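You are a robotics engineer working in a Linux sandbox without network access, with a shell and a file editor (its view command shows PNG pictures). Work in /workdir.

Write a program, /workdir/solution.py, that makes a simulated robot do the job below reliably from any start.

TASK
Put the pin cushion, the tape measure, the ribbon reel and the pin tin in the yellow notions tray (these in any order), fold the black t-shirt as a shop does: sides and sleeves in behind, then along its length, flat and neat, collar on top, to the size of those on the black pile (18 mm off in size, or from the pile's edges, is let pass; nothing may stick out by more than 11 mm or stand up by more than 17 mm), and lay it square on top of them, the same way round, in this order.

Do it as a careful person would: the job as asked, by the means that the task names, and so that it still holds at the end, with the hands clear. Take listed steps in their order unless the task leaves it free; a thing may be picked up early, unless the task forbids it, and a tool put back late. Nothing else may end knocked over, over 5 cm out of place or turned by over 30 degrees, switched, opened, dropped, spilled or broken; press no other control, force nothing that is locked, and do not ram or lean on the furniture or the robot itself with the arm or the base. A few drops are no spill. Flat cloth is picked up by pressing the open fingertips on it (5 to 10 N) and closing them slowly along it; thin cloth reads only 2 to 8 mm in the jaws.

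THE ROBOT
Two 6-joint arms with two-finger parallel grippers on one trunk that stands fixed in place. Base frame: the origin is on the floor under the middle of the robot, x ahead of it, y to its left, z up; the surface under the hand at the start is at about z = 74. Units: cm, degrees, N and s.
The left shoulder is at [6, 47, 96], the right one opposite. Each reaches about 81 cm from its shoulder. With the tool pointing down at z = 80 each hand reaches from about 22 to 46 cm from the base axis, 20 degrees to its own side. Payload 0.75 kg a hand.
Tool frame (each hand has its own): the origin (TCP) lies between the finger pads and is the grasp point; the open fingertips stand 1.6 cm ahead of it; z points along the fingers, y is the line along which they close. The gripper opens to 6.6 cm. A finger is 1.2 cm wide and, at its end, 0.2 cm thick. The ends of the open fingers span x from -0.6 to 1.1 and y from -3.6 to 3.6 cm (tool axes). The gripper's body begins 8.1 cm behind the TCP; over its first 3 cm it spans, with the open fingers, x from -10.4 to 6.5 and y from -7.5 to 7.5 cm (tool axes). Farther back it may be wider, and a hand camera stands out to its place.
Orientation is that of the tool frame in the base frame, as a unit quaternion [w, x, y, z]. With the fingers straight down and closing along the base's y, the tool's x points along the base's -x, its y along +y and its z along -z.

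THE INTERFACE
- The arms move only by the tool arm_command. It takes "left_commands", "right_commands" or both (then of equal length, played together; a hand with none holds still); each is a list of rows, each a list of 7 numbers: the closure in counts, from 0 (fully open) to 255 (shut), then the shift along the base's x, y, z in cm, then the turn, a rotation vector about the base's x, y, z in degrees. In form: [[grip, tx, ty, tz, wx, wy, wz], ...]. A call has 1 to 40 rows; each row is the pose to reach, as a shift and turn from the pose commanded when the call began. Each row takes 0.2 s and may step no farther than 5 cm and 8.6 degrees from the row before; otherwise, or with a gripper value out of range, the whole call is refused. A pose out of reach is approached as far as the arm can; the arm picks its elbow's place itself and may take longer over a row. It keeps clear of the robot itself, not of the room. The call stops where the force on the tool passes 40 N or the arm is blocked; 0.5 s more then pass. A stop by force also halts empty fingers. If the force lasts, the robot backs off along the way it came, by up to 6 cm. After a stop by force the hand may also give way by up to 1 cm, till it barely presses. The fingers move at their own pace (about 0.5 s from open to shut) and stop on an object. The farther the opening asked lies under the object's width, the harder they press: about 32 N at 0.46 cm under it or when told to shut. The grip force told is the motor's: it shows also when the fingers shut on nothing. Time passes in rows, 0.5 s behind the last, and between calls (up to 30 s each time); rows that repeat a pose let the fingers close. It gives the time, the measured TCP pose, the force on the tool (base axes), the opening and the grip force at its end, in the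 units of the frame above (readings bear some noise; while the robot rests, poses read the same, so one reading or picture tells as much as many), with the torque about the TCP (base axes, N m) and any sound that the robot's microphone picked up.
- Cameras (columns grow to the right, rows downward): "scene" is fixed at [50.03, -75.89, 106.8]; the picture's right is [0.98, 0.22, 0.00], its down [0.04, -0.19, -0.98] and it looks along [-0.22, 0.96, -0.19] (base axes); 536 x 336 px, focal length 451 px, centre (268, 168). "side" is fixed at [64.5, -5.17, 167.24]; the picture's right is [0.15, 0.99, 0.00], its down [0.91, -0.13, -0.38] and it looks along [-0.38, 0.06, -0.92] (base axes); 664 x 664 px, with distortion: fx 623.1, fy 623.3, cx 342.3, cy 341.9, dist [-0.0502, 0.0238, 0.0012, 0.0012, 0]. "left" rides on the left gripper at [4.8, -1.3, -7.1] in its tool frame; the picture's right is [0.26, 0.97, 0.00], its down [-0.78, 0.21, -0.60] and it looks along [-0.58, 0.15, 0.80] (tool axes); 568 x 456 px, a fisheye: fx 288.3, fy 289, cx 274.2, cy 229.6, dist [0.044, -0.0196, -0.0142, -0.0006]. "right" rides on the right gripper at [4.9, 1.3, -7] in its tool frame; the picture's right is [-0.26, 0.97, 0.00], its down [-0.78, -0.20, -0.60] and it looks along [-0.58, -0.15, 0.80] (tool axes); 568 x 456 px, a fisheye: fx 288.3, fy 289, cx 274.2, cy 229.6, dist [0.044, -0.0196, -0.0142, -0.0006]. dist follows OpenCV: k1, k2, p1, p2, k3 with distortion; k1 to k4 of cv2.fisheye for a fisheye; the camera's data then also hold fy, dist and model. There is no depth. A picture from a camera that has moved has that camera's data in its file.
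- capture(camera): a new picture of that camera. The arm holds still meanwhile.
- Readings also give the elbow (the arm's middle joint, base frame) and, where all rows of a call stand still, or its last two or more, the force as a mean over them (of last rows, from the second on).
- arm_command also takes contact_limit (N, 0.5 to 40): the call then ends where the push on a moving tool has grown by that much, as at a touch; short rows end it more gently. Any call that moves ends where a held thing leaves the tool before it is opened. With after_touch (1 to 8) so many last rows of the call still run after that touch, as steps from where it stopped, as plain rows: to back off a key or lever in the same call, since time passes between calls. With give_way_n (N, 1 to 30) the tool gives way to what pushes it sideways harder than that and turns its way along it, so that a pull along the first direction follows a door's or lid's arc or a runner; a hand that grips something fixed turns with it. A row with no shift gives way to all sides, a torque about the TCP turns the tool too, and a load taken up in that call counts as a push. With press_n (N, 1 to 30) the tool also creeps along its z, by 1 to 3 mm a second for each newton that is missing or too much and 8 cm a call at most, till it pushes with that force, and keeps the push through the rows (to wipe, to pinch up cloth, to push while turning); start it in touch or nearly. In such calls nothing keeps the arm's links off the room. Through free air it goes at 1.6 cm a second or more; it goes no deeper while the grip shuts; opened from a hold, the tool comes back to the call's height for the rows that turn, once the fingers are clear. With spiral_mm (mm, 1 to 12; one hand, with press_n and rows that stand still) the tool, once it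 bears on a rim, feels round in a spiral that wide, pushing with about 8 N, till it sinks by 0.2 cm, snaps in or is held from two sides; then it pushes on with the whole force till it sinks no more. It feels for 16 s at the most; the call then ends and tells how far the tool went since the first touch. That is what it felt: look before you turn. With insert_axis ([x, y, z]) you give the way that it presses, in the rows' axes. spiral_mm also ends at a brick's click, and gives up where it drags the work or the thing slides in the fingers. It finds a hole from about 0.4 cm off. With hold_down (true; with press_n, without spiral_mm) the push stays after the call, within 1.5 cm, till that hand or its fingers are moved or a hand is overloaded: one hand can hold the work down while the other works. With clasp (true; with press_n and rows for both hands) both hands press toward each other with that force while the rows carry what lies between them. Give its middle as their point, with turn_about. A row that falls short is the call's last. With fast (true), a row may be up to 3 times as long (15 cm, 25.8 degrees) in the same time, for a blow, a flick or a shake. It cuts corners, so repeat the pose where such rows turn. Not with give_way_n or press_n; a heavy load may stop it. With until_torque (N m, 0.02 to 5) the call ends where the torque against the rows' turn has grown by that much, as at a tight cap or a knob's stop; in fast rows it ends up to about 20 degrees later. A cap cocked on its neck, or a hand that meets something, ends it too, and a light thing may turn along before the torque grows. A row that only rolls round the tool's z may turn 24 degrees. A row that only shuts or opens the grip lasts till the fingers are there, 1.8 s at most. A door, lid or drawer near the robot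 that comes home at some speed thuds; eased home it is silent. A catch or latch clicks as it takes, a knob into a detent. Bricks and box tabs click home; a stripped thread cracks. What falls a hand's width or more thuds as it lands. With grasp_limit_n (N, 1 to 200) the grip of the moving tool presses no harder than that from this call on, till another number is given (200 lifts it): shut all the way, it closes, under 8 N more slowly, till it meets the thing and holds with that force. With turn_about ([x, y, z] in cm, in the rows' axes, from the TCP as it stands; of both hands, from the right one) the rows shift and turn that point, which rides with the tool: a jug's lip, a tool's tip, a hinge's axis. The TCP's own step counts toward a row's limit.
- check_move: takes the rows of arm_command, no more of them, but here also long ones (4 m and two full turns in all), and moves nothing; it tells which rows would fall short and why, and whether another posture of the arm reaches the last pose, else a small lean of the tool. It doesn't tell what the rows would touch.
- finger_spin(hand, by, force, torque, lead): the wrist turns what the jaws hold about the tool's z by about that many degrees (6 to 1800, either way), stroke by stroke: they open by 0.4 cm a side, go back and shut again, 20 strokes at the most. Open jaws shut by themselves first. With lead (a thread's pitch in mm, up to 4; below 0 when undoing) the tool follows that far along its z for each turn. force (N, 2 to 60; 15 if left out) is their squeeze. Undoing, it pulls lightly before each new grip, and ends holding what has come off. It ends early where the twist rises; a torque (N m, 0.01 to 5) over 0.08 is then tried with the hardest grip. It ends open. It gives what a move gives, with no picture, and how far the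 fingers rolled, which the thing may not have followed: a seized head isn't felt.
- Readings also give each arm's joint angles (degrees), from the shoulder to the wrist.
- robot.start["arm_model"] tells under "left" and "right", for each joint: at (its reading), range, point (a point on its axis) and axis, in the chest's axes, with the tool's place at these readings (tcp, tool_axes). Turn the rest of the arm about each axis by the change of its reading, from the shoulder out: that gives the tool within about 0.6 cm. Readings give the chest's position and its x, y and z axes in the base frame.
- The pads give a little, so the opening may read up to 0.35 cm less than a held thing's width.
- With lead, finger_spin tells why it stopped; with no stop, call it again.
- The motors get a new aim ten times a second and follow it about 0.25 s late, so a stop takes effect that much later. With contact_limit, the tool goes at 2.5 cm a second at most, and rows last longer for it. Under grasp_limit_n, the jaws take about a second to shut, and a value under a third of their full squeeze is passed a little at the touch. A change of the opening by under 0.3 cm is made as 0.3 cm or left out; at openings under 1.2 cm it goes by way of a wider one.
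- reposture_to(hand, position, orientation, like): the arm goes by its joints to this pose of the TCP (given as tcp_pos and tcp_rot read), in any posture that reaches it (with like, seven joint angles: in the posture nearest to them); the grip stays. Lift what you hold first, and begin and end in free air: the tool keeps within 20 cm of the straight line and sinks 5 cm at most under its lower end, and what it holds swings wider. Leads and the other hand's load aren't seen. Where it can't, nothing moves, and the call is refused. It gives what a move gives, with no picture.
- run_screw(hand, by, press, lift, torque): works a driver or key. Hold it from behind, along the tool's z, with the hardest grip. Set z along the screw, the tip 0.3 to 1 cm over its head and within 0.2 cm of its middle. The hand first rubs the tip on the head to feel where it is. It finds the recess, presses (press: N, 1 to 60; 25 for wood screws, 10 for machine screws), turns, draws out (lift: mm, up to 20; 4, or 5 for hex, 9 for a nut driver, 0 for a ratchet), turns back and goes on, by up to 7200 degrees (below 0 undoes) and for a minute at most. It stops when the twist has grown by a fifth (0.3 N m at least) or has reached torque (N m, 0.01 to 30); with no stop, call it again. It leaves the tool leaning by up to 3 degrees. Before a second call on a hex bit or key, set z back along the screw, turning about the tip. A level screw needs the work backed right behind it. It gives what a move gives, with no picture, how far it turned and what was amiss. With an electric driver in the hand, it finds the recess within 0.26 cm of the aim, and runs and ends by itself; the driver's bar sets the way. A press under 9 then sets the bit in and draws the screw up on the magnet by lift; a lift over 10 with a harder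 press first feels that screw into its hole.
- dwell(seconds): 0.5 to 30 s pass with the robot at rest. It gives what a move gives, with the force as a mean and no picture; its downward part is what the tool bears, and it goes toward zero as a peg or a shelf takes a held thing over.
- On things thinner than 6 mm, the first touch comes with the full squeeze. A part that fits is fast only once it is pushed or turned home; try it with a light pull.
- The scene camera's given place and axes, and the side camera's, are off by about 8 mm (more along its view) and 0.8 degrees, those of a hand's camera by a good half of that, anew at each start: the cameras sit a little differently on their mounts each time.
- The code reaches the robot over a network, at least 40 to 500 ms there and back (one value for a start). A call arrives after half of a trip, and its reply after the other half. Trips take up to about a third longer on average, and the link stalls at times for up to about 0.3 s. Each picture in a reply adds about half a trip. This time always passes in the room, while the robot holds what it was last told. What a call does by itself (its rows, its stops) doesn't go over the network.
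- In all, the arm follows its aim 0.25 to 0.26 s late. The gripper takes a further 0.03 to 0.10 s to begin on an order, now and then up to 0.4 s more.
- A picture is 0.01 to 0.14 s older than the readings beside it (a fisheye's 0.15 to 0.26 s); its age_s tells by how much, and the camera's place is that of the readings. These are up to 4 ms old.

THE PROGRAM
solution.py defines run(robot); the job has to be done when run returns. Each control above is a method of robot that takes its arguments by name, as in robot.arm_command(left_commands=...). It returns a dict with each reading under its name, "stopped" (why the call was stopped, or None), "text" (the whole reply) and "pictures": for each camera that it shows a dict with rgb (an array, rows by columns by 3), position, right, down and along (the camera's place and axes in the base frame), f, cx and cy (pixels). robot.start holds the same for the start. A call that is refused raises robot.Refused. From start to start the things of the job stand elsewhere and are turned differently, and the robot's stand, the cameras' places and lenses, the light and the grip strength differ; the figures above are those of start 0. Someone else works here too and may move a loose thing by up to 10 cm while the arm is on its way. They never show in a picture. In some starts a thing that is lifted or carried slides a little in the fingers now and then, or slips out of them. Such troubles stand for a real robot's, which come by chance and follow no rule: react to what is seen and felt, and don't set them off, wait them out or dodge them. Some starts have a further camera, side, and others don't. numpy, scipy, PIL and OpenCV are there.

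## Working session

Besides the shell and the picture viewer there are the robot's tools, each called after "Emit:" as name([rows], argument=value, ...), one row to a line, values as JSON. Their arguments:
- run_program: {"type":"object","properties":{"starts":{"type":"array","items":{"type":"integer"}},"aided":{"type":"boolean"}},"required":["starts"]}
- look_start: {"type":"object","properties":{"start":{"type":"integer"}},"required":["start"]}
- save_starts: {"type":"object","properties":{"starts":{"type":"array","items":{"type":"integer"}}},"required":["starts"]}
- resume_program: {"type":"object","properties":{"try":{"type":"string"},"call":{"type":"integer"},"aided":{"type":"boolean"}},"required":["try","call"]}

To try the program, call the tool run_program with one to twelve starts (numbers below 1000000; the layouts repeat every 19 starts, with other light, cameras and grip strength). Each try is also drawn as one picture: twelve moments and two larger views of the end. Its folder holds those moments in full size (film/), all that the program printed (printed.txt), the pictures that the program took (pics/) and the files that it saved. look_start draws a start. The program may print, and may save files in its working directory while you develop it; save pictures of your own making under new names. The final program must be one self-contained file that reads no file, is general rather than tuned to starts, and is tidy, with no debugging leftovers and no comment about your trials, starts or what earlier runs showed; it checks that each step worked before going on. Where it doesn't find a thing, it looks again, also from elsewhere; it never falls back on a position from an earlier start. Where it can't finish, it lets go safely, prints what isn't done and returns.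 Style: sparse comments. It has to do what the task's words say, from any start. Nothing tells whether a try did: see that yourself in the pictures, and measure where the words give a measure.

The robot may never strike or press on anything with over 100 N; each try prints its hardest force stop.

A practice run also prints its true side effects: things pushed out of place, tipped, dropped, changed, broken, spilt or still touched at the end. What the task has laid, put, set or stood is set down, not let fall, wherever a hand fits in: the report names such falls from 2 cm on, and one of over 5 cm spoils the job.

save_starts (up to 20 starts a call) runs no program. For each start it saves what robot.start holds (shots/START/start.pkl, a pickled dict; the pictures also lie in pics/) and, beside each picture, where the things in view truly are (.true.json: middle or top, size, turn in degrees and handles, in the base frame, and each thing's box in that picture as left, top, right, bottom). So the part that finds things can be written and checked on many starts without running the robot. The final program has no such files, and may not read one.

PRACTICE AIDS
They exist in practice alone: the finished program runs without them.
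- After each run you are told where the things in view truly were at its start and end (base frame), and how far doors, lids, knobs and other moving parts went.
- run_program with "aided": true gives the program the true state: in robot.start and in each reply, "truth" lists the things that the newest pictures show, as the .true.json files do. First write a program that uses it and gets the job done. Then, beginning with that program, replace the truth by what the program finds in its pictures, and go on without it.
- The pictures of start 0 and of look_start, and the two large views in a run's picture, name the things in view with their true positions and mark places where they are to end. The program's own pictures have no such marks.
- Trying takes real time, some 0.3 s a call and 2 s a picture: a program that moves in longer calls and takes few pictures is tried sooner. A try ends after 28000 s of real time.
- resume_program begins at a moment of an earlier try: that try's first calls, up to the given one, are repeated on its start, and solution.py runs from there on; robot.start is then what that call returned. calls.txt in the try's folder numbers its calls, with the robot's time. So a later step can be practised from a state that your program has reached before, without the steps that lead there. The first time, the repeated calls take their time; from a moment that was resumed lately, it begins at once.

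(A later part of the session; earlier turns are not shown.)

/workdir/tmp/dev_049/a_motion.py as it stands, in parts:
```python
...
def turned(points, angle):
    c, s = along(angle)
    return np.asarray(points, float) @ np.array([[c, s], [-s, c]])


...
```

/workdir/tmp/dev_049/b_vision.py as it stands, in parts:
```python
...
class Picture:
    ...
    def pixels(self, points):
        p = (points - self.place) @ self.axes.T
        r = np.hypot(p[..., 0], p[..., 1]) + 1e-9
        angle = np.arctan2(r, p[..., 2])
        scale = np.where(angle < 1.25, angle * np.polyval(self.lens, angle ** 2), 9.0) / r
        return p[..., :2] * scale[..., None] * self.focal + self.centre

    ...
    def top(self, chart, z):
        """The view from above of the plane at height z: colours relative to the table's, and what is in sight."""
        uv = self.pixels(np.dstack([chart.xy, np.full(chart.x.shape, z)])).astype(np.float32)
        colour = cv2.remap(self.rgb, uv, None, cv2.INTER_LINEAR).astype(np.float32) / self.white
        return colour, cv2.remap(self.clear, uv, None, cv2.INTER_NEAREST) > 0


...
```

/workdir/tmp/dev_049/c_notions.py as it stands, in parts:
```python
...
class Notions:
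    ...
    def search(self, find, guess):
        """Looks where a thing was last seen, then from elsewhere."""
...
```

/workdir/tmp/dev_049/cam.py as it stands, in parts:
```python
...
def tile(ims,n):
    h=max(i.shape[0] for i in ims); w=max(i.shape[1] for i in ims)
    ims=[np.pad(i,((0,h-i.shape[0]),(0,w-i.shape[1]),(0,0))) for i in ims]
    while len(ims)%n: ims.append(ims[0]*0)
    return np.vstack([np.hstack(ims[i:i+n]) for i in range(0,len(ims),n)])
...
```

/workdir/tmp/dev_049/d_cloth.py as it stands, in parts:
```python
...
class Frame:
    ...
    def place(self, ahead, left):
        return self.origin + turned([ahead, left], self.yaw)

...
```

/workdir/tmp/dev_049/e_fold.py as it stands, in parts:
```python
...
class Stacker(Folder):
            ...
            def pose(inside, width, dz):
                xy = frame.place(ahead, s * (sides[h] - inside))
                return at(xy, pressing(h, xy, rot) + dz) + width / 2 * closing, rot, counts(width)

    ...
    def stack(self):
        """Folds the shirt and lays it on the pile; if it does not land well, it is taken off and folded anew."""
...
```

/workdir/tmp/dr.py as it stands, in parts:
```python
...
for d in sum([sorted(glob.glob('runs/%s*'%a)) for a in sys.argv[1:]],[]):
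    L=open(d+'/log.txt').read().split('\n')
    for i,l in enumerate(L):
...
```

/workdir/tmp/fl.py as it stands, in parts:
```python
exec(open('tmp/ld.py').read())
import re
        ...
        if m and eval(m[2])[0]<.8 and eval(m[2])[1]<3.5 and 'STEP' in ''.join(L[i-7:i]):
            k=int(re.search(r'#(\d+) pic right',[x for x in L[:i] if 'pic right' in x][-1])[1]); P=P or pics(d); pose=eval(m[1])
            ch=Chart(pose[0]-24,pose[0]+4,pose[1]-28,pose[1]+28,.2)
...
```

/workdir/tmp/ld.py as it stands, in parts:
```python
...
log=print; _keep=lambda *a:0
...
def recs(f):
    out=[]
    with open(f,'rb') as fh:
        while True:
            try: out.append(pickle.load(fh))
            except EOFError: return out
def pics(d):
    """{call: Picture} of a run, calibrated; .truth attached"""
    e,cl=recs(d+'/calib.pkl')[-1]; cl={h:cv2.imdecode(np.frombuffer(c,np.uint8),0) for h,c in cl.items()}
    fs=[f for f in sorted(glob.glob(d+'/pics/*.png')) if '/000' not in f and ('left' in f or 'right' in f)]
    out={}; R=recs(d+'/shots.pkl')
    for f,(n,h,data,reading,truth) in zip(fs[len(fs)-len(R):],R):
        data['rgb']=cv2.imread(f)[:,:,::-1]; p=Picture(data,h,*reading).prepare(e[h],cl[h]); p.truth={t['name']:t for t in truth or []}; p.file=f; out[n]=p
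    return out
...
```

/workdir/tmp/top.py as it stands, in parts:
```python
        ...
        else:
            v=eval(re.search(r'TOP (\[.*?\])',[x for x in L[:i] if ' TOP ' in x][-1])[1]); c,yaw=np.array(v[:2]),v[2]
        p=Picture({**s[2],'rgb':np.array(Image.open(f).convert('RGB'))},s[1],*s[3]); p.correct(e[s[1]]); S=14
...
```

View /workdir/tmp/a.png

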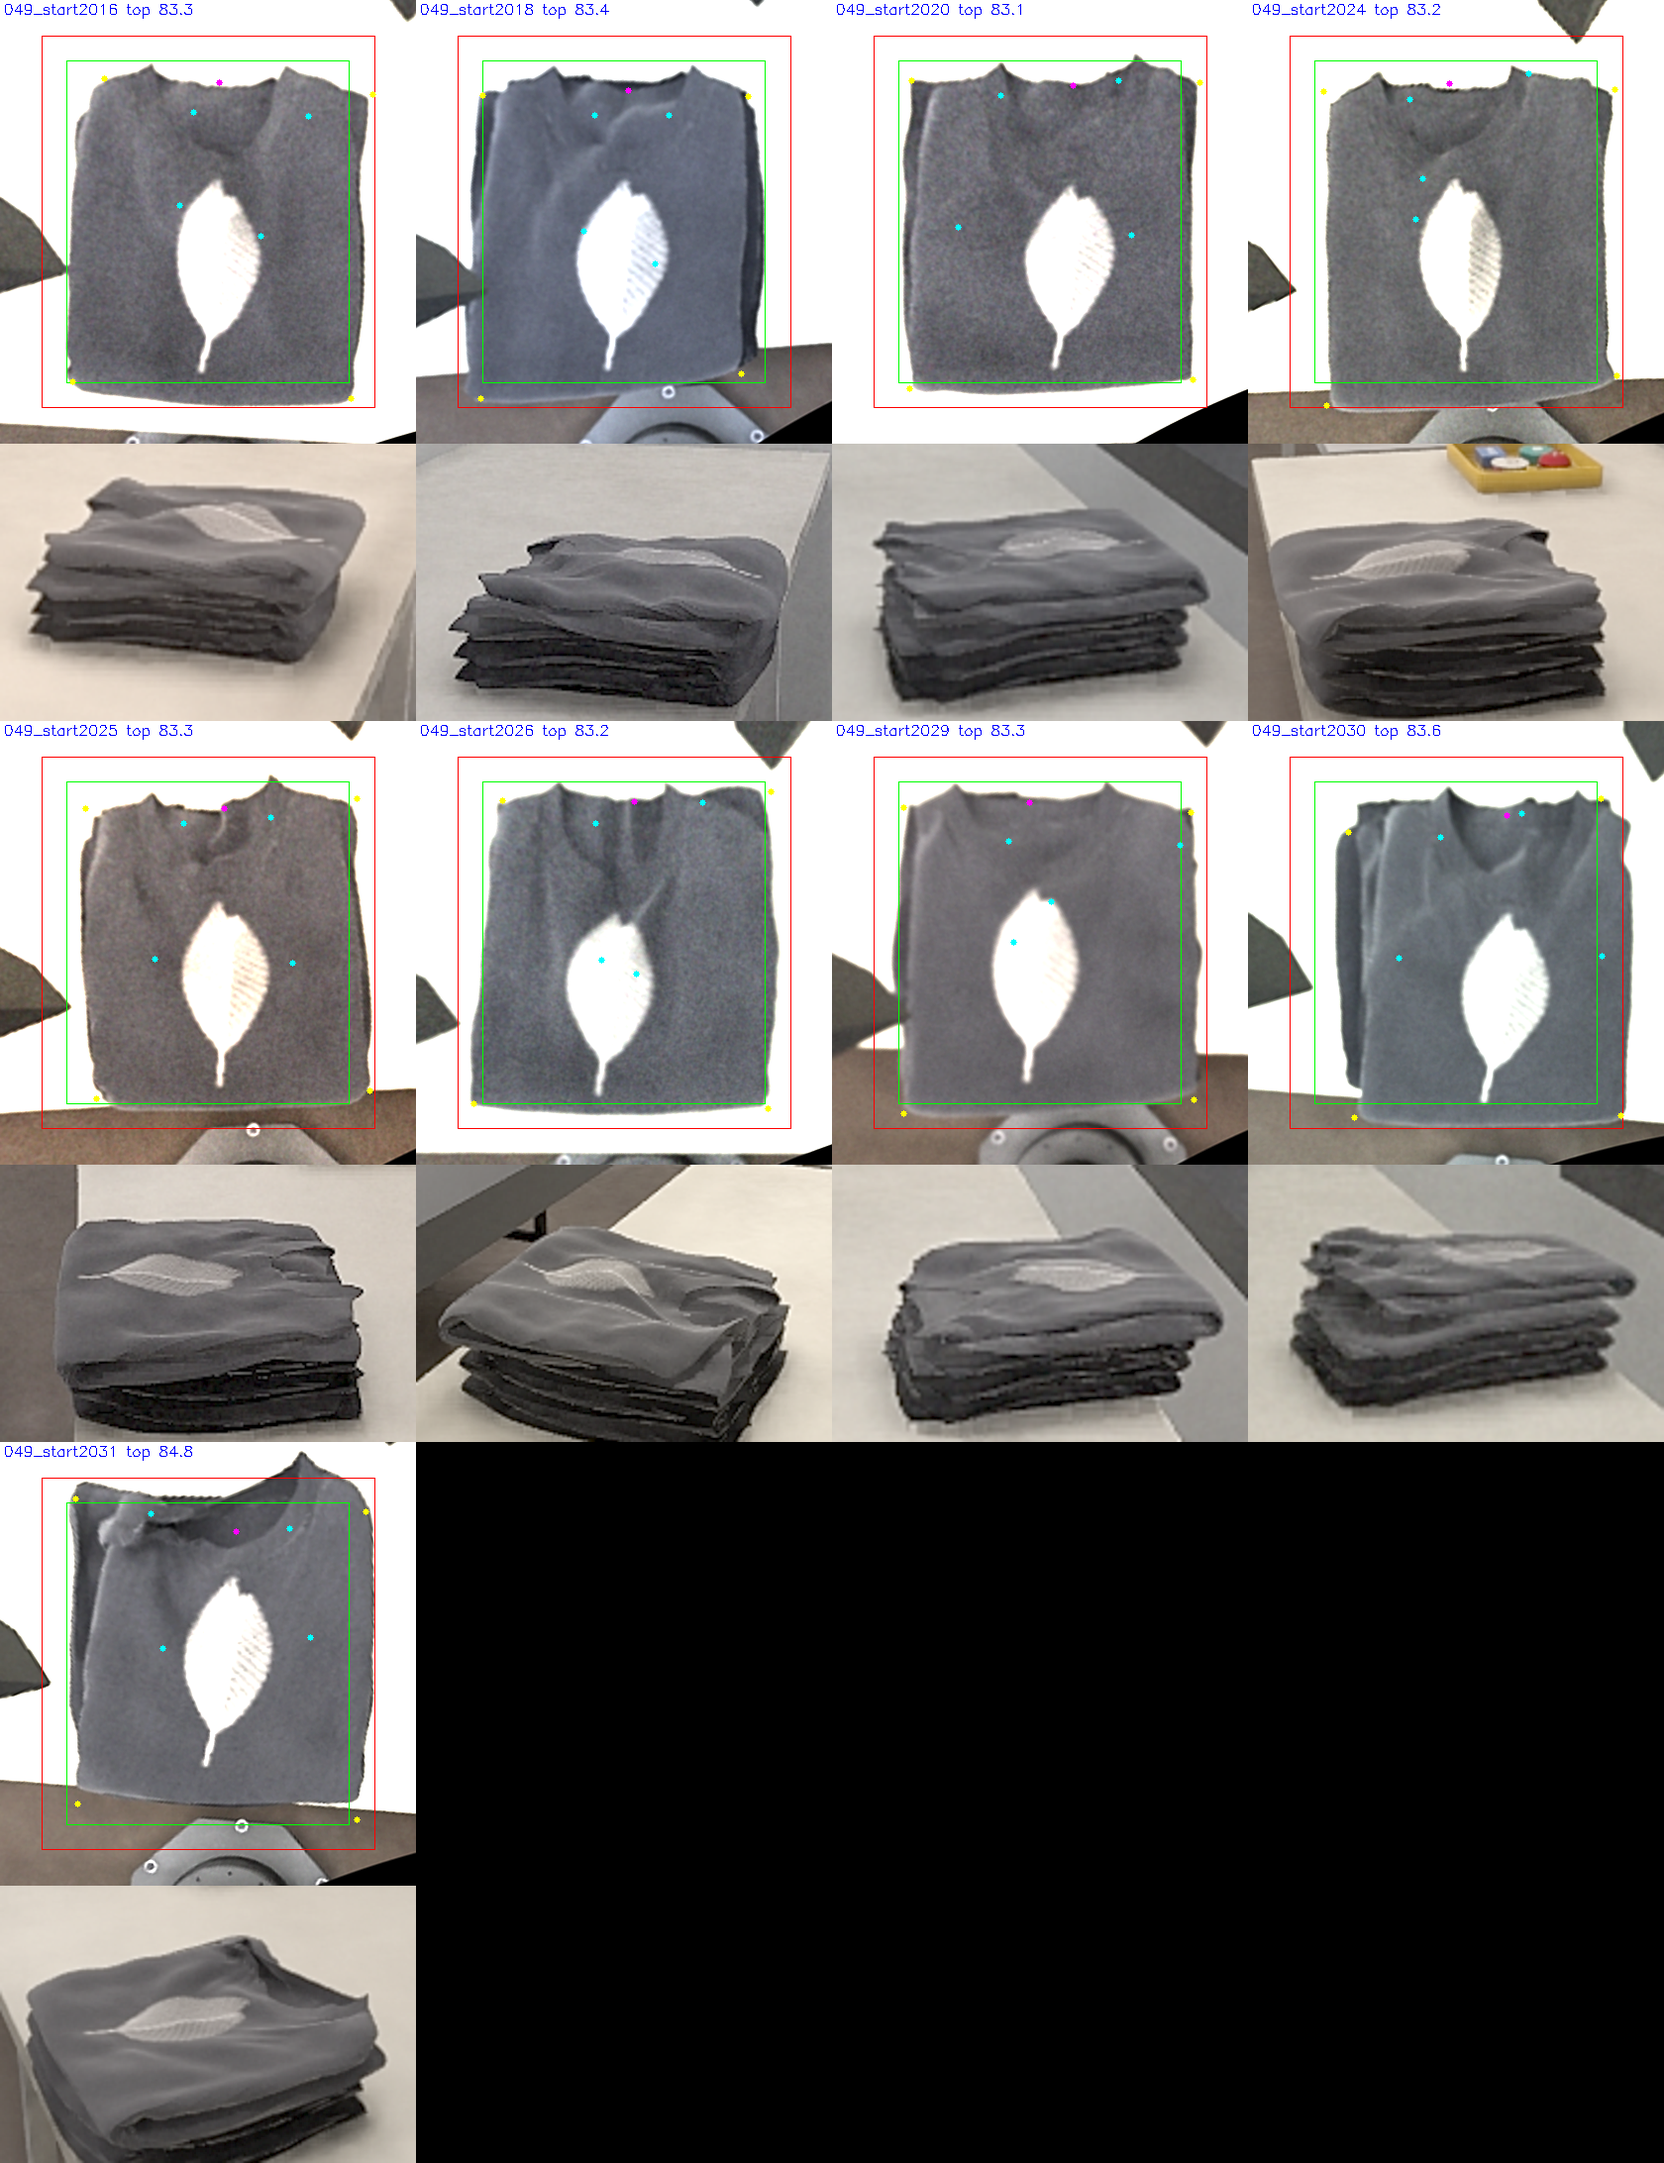

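```bash
cd /workdir; cat > tmp/slab.py <<'E'
exec(open('tmp/ld.py').read())
import re
ims=[]
for d in sum([sorted(glob.glob('runs/'+a+'*')) for a in sys.argv[1:]],[]):
    L=open(d+'/log.txt').read().split('\n'); i=next((i for i,l in enumerate(L) if ' TOP ' in l),None)
    if i is None: continue
    j=max(k for k in range(i) if ' PILE ' in L[k]); n=int(re.search(r'#(\d+) pic right',L[j-1])[1]); P=pics(d); p=P[n]
    R={r[0]:r for r in recs(d+'/shots.pkl')}; sl=sorted([x for x in R[n][4] if 'folded' in x['name']],key=lambda x:x['centre'][2])
    c=np.array(sl[-1]['centre'][:2]); yaw=sl[-1]['yaw']+90; S=14
    v=eval(re.search(r'TOP (\[.*?\])',L[i])[1]); pose=eval(re.search(r'PILE (\[.*?\])',L[j])[1])
    loc=lambda q:turned(np.array(q[:2])-c,-yaw)
    print(d[9:],'top()',loc(v).round(1),round(v[2]-yaw,1),'pose',loc(pose).round(1),round(pose[2]-yaw,1),'lower',[(loc(s['centre']).round(1).tolist(),s['yaw']+90-yaw) for s in sl[:2]],'cam',loc(p.place).round(1),p.place[2].round(1),L[i].split('] [')[-1])
    g=np.stack(np.meshgrid(np.arange(16,-16,-1/S),np.arange(15,-15,-1/S),indexing='ij'),-1)
    uv=p.pixels(np.dstack([c+turned(g,yaw),np.full(g.shape[:2],79.4)])).astype(np.float32)
    im=cv2.remap(p.rgb,uv,None,cv2.INTER_CUBIC).astype(float); m=np.median(im[100:-100,80:-80]); im=np.clip(110*(im/m)**1.2,0,255).astype(np.uint8)[:,:,::-1].copy()
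    q=lambda q:(int((15-q[1])*S),int((16-q[0])*S))
    cv2.rectangle(im,q((12.2,10.75)),q((-12.2,-10.75)),(0,255,0),1); cv2.circle(im,q(loc(v)),3,(0,0,255),-1); cv2.circle(im,q((0,0)),3,(0,255,0),-1)
    cv2.putText(im,d[5:],(3,14),0,.5,(255,0,0)); ims.append(im)
cv2.imwrite('tmp/a.png',tile(ims,4))
E
python tmp/slab.py 049
```

```text
start2016 top() [-0.4 -0.4] -0.3 pose [-0.5 -0.2] 0.4 lower [([1.0, -0.7], 0.0), ([0.7, -0.1], 2.0)] cam [-9.9 -5.9] 118.7 -1.97, 0.68, -2.79]
start2018 top() [0.6 0.2] 0.0 pose [-0.5  0.2] 2.6 lower [([0.7, -0.9], 2.0), ([0.4, -0.4], 2.0)] cam [-9.1 -6.6] 119.4 -2.47, 0.65, -2.97]
start2020 top() [-0.3 -0.2] -0.8 pose [-0.2 -0.2] -0.1 lower [([0.6, -0.9], 1.0), ([0.2, -0.5], 1.0)] cam [-10.8  -7.5] 119.1 -1.96, 0.6, -2.98]
start2024 top() [-0.7 -0.4] -1.6 pose [-0.9 -0.3] 1.4 lower [([0.5, -0.8], 1.0), ([0.3, -0.4], 2.0)] cam [-11.   -6.8] 119.9 -2.08, 0.65, -2.37]
start2025 top() [-0.2 -0.3] 1.3 pose [-0.8 -0.3] 1.6 lower [([1.0, -1.0], 0.0), ([0.3, -0.4], 2.0)] cam [-11.1  -6.5] 119.7 -2.24, 0.67, -4.56]
start2026 top() [ 0.1 -0.1] 0.4 pose [-0.2  0.1] -0.1 lower [([0.8, -0.5], 0.0), ([0.6, -0.2], 1.0)] cam [-9.6 -6.2] 120.1 -2.35, 0.76, -3.39]
start2029 top() [ 0.3 -0.5] -0.1 pose [ 0.3 -0.5] -0.1 lower [([1.9, -0.8], 3.0), ([1.3, -0.2], 4.0)] cam [-7.7 -7.5] 119.6 -2.41, 0.7, -4.44]
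start2030 top() [-0.2 -0.9] -1.2 pose [-0.7 -0.9] 0.4 lower [([0.8, -0.7], 1.0), ([0.6, -0.1], 1.0)] cam [-11.5  -6.7] 119.1 -1.91, 0.61, -3.22]
start2031 top() [ 1.2 -0. ] -2.8 pose [ 0.6 -0.1] 1.3 lower [([0.9, -0.4], 2.0), ([0.6, -0.1], 1.0)] cam [-9.  -6.5] 119.2 -2.13, 0.35, -0.72]
```

View /workdir/tmp/a.png

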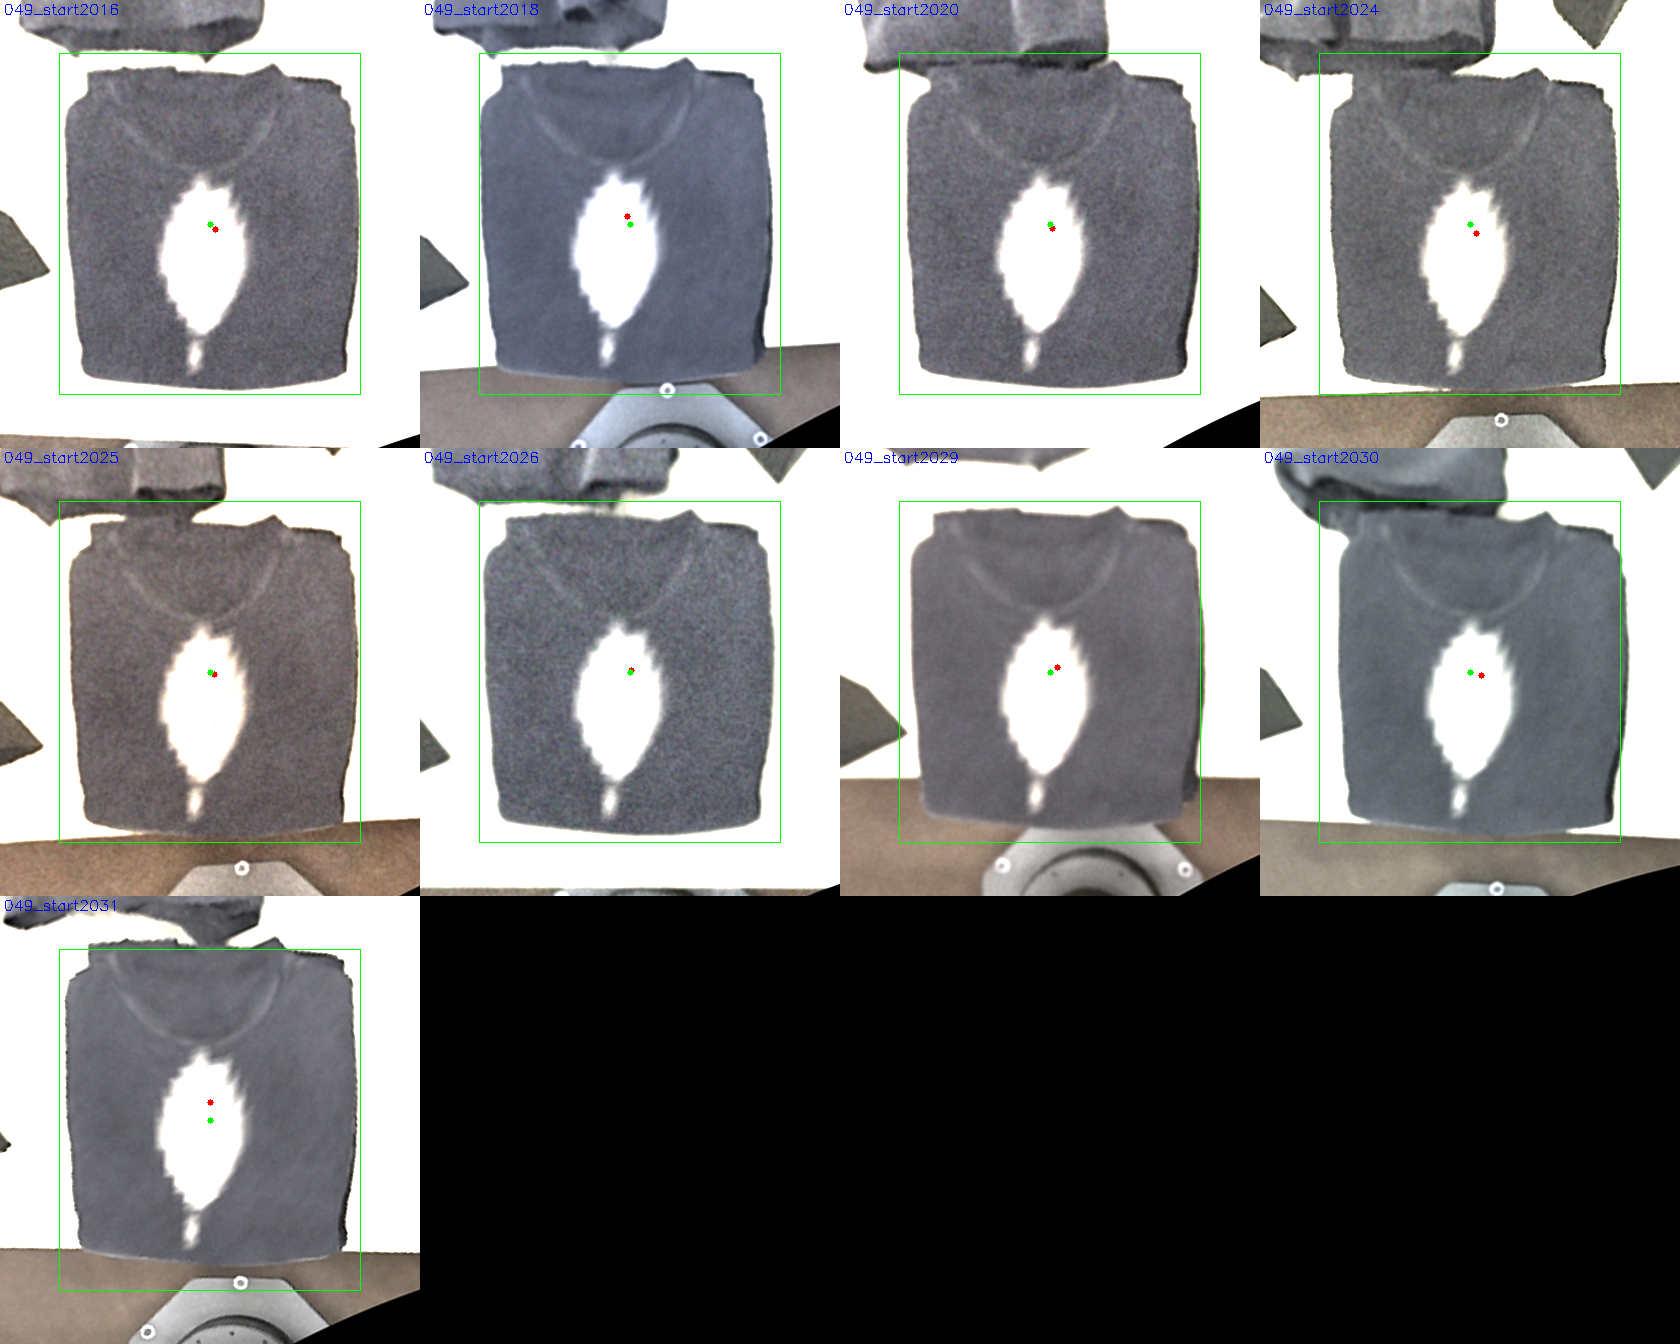

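```bash
cd /workdir; wc -l dev/*.py; cat dev/a_motion.py
```

```text
     2 dev/_resume.py
   125 dev/_var.py
   309 dev/a_motion.py
   217 dev/b_vision.py
    58 dev/base0.py
   267 dev/c_notions.py
    65 dev/cal.py
    27 dev/cal2.py
    59 dev/cal3.py
    38 dev/cal4.py
    45 dev/cal5.py
    39 dev/cam.py
   213 dev/d_a_pile.py
   187 dev/d_cloth.py
   187 dev/d_spread.py
   105 dev/dbg.py
   362 dev/e_fold.py
    49 dev/exp1.py
    82 dev/exp10.py
    26 dev/exp11.py
    45 dev/exp12.py
    34 dev/exp13.py
    40 dev/exp14.py
    30 dev/exp15.py
    21 dev/exp16.py
    20 dev/exp17.py
     9 dev/exp18.py
    29 dev/exp19.py
    23 dev/exp2.py
    22 dev/exp20.py
    42 dev/exp21.py
    19 dev/exp22.py
    16 dev/exp23.py
    23 dev/exp24.py
    12 dev/exp25.py
    16 dev/exp26.py
   111 dev/exp27.py
    33 dev/exp28.py
    20 dev/exp29.py
    19 dev/exp3.py
    25 dev/exp4.py
    19 dev/exp5.py
    28 dev/exp6.py
    60 dev/exp7.py
    21 dev/exp8.py
    38 dev/exp9.py
    39 dev/f_main.py
    51 dev/lib10.py
   178 dev/old_motion.py
    17 dev/resume.py
    28 dev/tex.py
  3550 total
"""Clears the notions into their tray, folds the black t-shirt and lays it on the pile.

Poses are those of the fingertips, in the base frame, in cm and degrees.
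"""
from itertools import combinations, product

import cv2
import numpy as np
from scipy import ndimage
from scipy.optimize import least_squares
from scipy.spatial.transform import Rotation as Rot

HANDS = ("left", "right")
SIDE = {"left": 1.0, "right": -1.0}
SHOULDER = {h: np.array([6.0, 47.0 * SIDE[h], 96.0]) for h in HANDS}
UPPER_ARM, FOREARM, HAND, TIP, JAWS = 30.58, 30.0, 20.0, 1.6, 6.6
SOFTNESS = np.array([0, 0.025, 0.009, 0.1, 0.04, 0])
FRICTION = np.array([0.05, 0.8, 0.35, 0.2, 0.2, 0.1])
OPEN, SHUT, EMPTY = 0.0, 255.0, 0.075
STILL = (None, None, None)
TABLE = 74.0
UP = np.array([0.0, 0.0, 1.0])
SQUARE = np.array([[1, 1], [1, -1], [-1, -1], [-1, 1]])
DOWN = Rot.from_matrix(np.diag([-1.0, 1.0, -1.0]))


class Trouble(Exception):
    """A step that could not be done."""


# ---------------------------------------------------------------- geometry

def norm(v):
    return float(np.linalg.norm(v))


def unit(v):
    return np.asarray(v, float) / (norm(v) + 1e-12)


def heading(v):
    return float(np.degrees(np.arctan2(v[1], v[0])))


def along(angle):
    return np.stack([np.cos(np.radians(angle)), np.sin(np.radians(angle))], -1)


def turned(points, angle):
    c, s = along(angle)
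    return np.asarray(points, float) @ np.array([[c, s], [-s, c]])


def wrap(angle, period=360.0):
    return (angle + period / 2) % period - period / 2


def at(xy, z):
    return np.array([xy[0], xy[1], z], float)


def other(hand):
    return HANDS[1 - HANDS.index(hand)]


def radial(hand, p):
    return heading(np.asarray(p)[:2] - SHOULDER[hand][:2])


def distance(hand, p):
    return norm(np.asarray(p)[:2] - SHOULDER[hand][:2])


def swing(toward, tilt):
    c, s = along(toward)
    return Rot.from_rotvec(np.radians(tilt) * np.array([s, -c, 0.0]))


def tool(yaw=0.0, tilt=0.0, toward=None):
    """Fingers down and closing across the heading yaw, then swung by tilt toward a heading."""
    return swing(yaw if toward is None else toward, tilt) * Rot.from_euler("z", yaw, degrees=True) * DOWN


def counts(width):
    return float(np.clip(SHUT * (1 - width / JAWS), OPEN, SHUT))


# ---------------------------------------------------------------- arms

class Posture:
    """The arm's joints for a fingertip pose; spare is the reach left over."""

    def __init__(self, hand, tip, rot):
        x, y, z = rot.as_matrix().T
        shoulder, wrist = SHOULDER[hand], tip - (HAND + TIP) * z
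        w = wrist - shoulder
        r, d = np.hypot(w[0], w[1]), norm(w)
        lowest = np.radians(81.0)
        if np.arctan2(r, w[2]) > lowest:
            spare = FOREARM - np.hypot(max(r - UPPER_ARM * np.sin(lowest), 0.0), w[2] - UPPER_ARM * np.cos(lowest))
        else:
            spare = UPPER_ARM + FOREARM - d
        self.spare = min(spare, d - 14.0)
        cos = min((UPPER_ARM ** 2 + d * d - FOREARM ** 2) / (2 * UPPER_ARM * d), 1.0)
        upper = np.arctan2(r, w[2]) - np.arccos(cos)
        out, side = np.array([w[0], w[1], 0.0]) / r, np.array([-w[1], w[0], 0.0]) / r
        elbow = shoulder + UPPER_ARM * (np.sin(upper) * out + np.cos(upper) * UP)
        fore = unit(wrist - elbow)
        under = fore[2] * out - (fore @ out) * UP
        twist = np.arctan2(z @ side, z @ under)
        hinge = np.cos(twist) * side - np.sin(twist) * under
        roll = np.arctan2(hinge @ x, hinge @ y)
        bend = np.arccos(fore[2]) - upper
        self.angles = np.degrees([np.arctan2(w[1], w[0]), upper, bend, twist, np.arccos(np.clip(fore @ z, -1, 1)), roll])
        self.axes = np.array([UP, side, side, fore, hinge, z])
        self.pivots = np.array([shoulder, shoulder, elbow, wrist, wrist, wrist])
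        self.tip, self.rot = tip, rot

    def lack(self, margin=1.2):
        """How far the pose lies outside what the arm does with ease."""
        twist, pitch, roll = self.angles[3:]
        beyond = max(18 - pitch, pitch - 119, 0) + max(abs(twist) - 100, 0) + max(abs(roll) - 165, 0)
        return max(margin - self.spare, 0) + 0.3 * beyond

    def response(self, point):
        """Turn and shift of a point of the hand for one degree of each joint."""
        return np.radians(self.axes.T), np.radians(np.cross(self.axes, point - self.pivots).T)

    def changed(self, by):
        """The fingertip pose after small changes of the joints."""
        turn, shift = self.response(self.tip)
        return self.tip + shift @ by, Rot.from_rotvec(turn @ by) * self.rot

    def sag(self):
        """How far the soft joints give under the hand's weight."""
        lever = self.tip - self.rot.apply([0, 0, 14.0]) - self.pivots
        return SOFTNESS * (np.cross(lever, -UP) * self.axes).sum(1)


def leaning(hand, tip, rot, margin=1.2):
    """The orientation rot, swung toward or away from the shoulder no more than the reach demands."""
    toward = radial(hand, tip)
    best, least = rot, np.inf
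    for tilt in sorted(np.arange(-60.0, 100.0, 1.5), key=abs):
        swung = swing(toward, tilt) * rot
        lack = Posture(hand, tip, swung).lack(margin)
        if lack == 0:
            return swung
        if lack < least:
            best, least = swung, lack
    return best


def between(start, goal, step, turn):
    """Evenly spaced rows from start (left out) to goal, within the given shift and turn."""
    n, turns = 1, {}
    for h, (p, r, _) in goal.items():
        turns[h] = (r * start[h][1].inv()).as_rotvec()
        shift = norm(p - start[h][0]) + TIP * norm(turns[h])
        n = max(n, int(np.ceil(shift / step)), int(np.ceil(np.degrees(norm(turns[h])) / turn)))
    return [{h: (p + s * (goal[h][0] - p), Rot.from_rotvec(s * turns[h]) * r, g + s * (goal[h][2] - g))
             for h, (p, r, g) in start.items()} for s in np.arange(1, n) / n] + [goal]


class Arms:
    """Moves the fingertips through waypoints, allowing for the joints' offsets, sag and friction."""

    def __init__(self, robot):
        self.robot = robot
        self.reply = robot.start
        self.offsets = {h: np.zeros(6) for h in HANDS}
        self.grip = {h: OPEN for h in HANDS}
        self.level, self.touches = {h: 0.0 for h in HANDS}, {h: [] for h in HANDS}
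        self.aim, self.sent, self.lead, self.unsure = {}, {}, {}, set()
        for h in HANDS:
            self.take_over(h)

    def take_over(self, hand):
        """Goes on from where the hand has got to."""
        posture = Posture(hand, *self.reading(hand))
        self.aim[hand], self.sent[hand] = self.pose(hand), posture.changed(-posture.sag())
        self.lead[hand] = np.zeros(6)
        self.unsure.add(hand)

    def pin_down(self, hand):
        """After a move through free air, what the hand misses by tells the pose that was really commanded."""
        (tip, rot), (aim, aim_rot), (sent, sent_rot) = self.pose(hand), self.aim[hand], self.sent[hand]
        self.sent[hand] = sent + tip - aim, rot * aim_rot.inv() * sent_rot
        self.unsure.remove(hand)

    def reading(self, hand):
        w, x, y, z = self.reply[hand + "_tcp_rot"]
        rot = Rot.from_quat([x, y, z, w])
        return np.array(self.reply[hand + "_tcp_pos"], float) + rot.apply([0, 0, TIP]), rot

    def pose(self, hand):
        """The reading, less what is known of its error."""
        tip, rot = Posture(hand, *self.reading(hand)).changed(self.offsets[hand])
        return tip - self.level[hand] * UP, rot

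    def tip(self, hand):
        return self.pose(hand)[0]

    def width(self, hand):
        return float(self.reply[hand + "_gripper_width"])

    def force(self, hand):
        return np.array(self.reply[hand + "_force"], float)

    def move(self, paths, step=4.2, turn=7.5, rest=0, lean=True, **options):
        """paths: per hand, waypoints (tip, rot, grip), where None keeps the value before. True if all were reached."""
        rows = [{h: (*self.aim[h], self.grip[h]) for h in paths}]
        for i in range(max(map(len, paths.values()))):
            goal = {}
            for h, path in paths.items():
                point = path[i] if i < len(path) else STILL
                p, r, g = (old if new is None else new for new, old in zip(point, rows[-1][h]))
                p = np.asarray(p, float)
                goal[h] = (p, leaning(h, p, r) if lean and (point[0] is not None or point[1] is not None) else r, g)
            for row in between(rows[-1], goal, step, turn):
                if lean and row is not goal:
                    row = {h: (p, leaning(h, p, r, 0.6), g) for h, (p, r, g) in row.items()}
                rows += between(rows[-1], row, 4.6, 8.0)
        sent = [{h: (*self.sent[h], self.grip[h]) for h in paths}]
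        angles = {h: Posture(h, *self.aim[h]).angles for h in paths}
        for row in rows[1:] + rest * rows[-1:]:
            command = {}
            for h, (p, r, g) in row.items():
                posture = Posture(h, p, r)
                self.lead[h] = np.clip(self.lead[h] + wrap(posture.angles - angles[h]) / 0.3, -1, 1)
                angles[h], self.aim[h] = posture.angles, (p, r)
                p, r = posture.changed(FRICTION * self.lead[h] - posture.sag() - self.offsets[h])
                command[h] = (p + self.level[h] * UP, r, g)
            sent += between(sent[-1], command, 4.95, 8.55)
        done = all(self.play(sent[first:first + 40], options) for first in range(1, len(sent), 40))
        for h in paths:
            if not done:
                self.take_over(h)
            elif h in self.unsure and self.aim[h][0][2] > TABLE + 9 and norm(self.aim[h][0] - rows[0][h][0]) > 4:
                self.pin_down(h)
        return done

    def play(self, rows, options):
        commands = {}
        for h in rows[0]:
            p0, r0 = self.sent[h]
            tcp0 = p0 - r0.apply([0, 0, TIP])
            commands[h + "_commands"] = [
                np.r_[g, p - r.apply([0, 0, TIP]) - tcp0, (r * r0.inv()).as_rotvec(degrees=True)].tolist()
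                for p, r, g in (row[h] for row in rows)]
        self.reply = self.robot.arm_command(**commands, **options)
        done = not self.reply["stopped"] and "out of reach" not in self.reply["text"]
        for h, (p, r, self.grip[h]) in rows[-1].items():
            tip, rot = self.reading(h)
            self.sent[h] = p, r
            done &= norm(tip - p) < 4.5 and (rot * r.inv()).magnitude() < np.radians(11)
        return done

    def go(self, hand, tip=None, rot=None, grip=None, **options):
        return self.move({hand: [(tip, rot, grip)]}, **options)

    def reach(self, hand, tip, rot=None, grip=None, within=0.35):
        """Goes to a place and makes up for what is left of the way."""
        done = self.go(hand, tip, rot, grip, step=3.0)
        miss = tip - self.tip(hand)
        if done and norm(miss) > within:
            done = self.go(hand, tip + np.clip(miss, -1, 1))
        return done

    def stiffness(self, hand):
        return 700 / distance(hand, self.aim[hand][0])

    def bear_on(self, paths, force):
        """Plays paths that end on a surface and sinks till each hand bears on it; returns how far each sank."""
        sunk = dict.fromkeys(paths, 0.0)
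        done = self.move(paths)
        for _ in range(4):
            steps = {h: 4.5 / self.stiffness(h) for h in paths if self.force(h)[2] < force}
            if done and steps:
                done = self.move({h: [(self.aim[h][0] - steps[h] * UP, None, None)] for h in steps})
                sunk.update({h: sunk[h] + steps[h] for h in steps})
        return sunk

    def note_touch(self, hand, higher):
        """The table was felt that much higher than expected; the hand's heights follow the recent touches."""
        self.touches[hand].append(self.level[hand] + higher)
        change = float(np.clip(np.median(self.touches[hand][-7:]), -1, 1)) - self.level[hand]
        self.level[hand] += change
        self.aim[hand] = self.aim[hand][0] - change * UP, self.aim[hand][1]

    def rest(self, hand):
        """Lifts the open hand and brings it to its own side, by the joints if the straight way is barred."""
        tip, rot = np.array([34.0, 32 * SIDE[hand], 104.0]), tool()
        lifted = at(self.aim[hand][0], max(self.aim[hand][0][2], TABLE + 16))
        if not self.move({hand: [(lifted, None, None), (tip, rot, OPEN)]}):
            self.reply = self.robot.reposture_to(
                hand=hand, position=(tip + TIP * UP).tolist(), orientation=np.roll(rot.as_quat(), 1).tolist(),
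                like=list(self.robot.start[hand + "_joint angles"]))
            self.take_over(hand)

    def withdraw(self):
        """Sets down whatever the hands hold and takes them clear."""
        for h in HANDS:
            if self.grip[h] == SHUT:
                if self.width(h) > EMPTY:
                    self.go(h, at(self.aim[h][0], TABLE + 1), contact_limit=10)
                self.go(h, grip=OPEN)
        for h in sorted(HANDS, key=lambda h: -self.aim[h][0][2]):
            self.rest(h)
```

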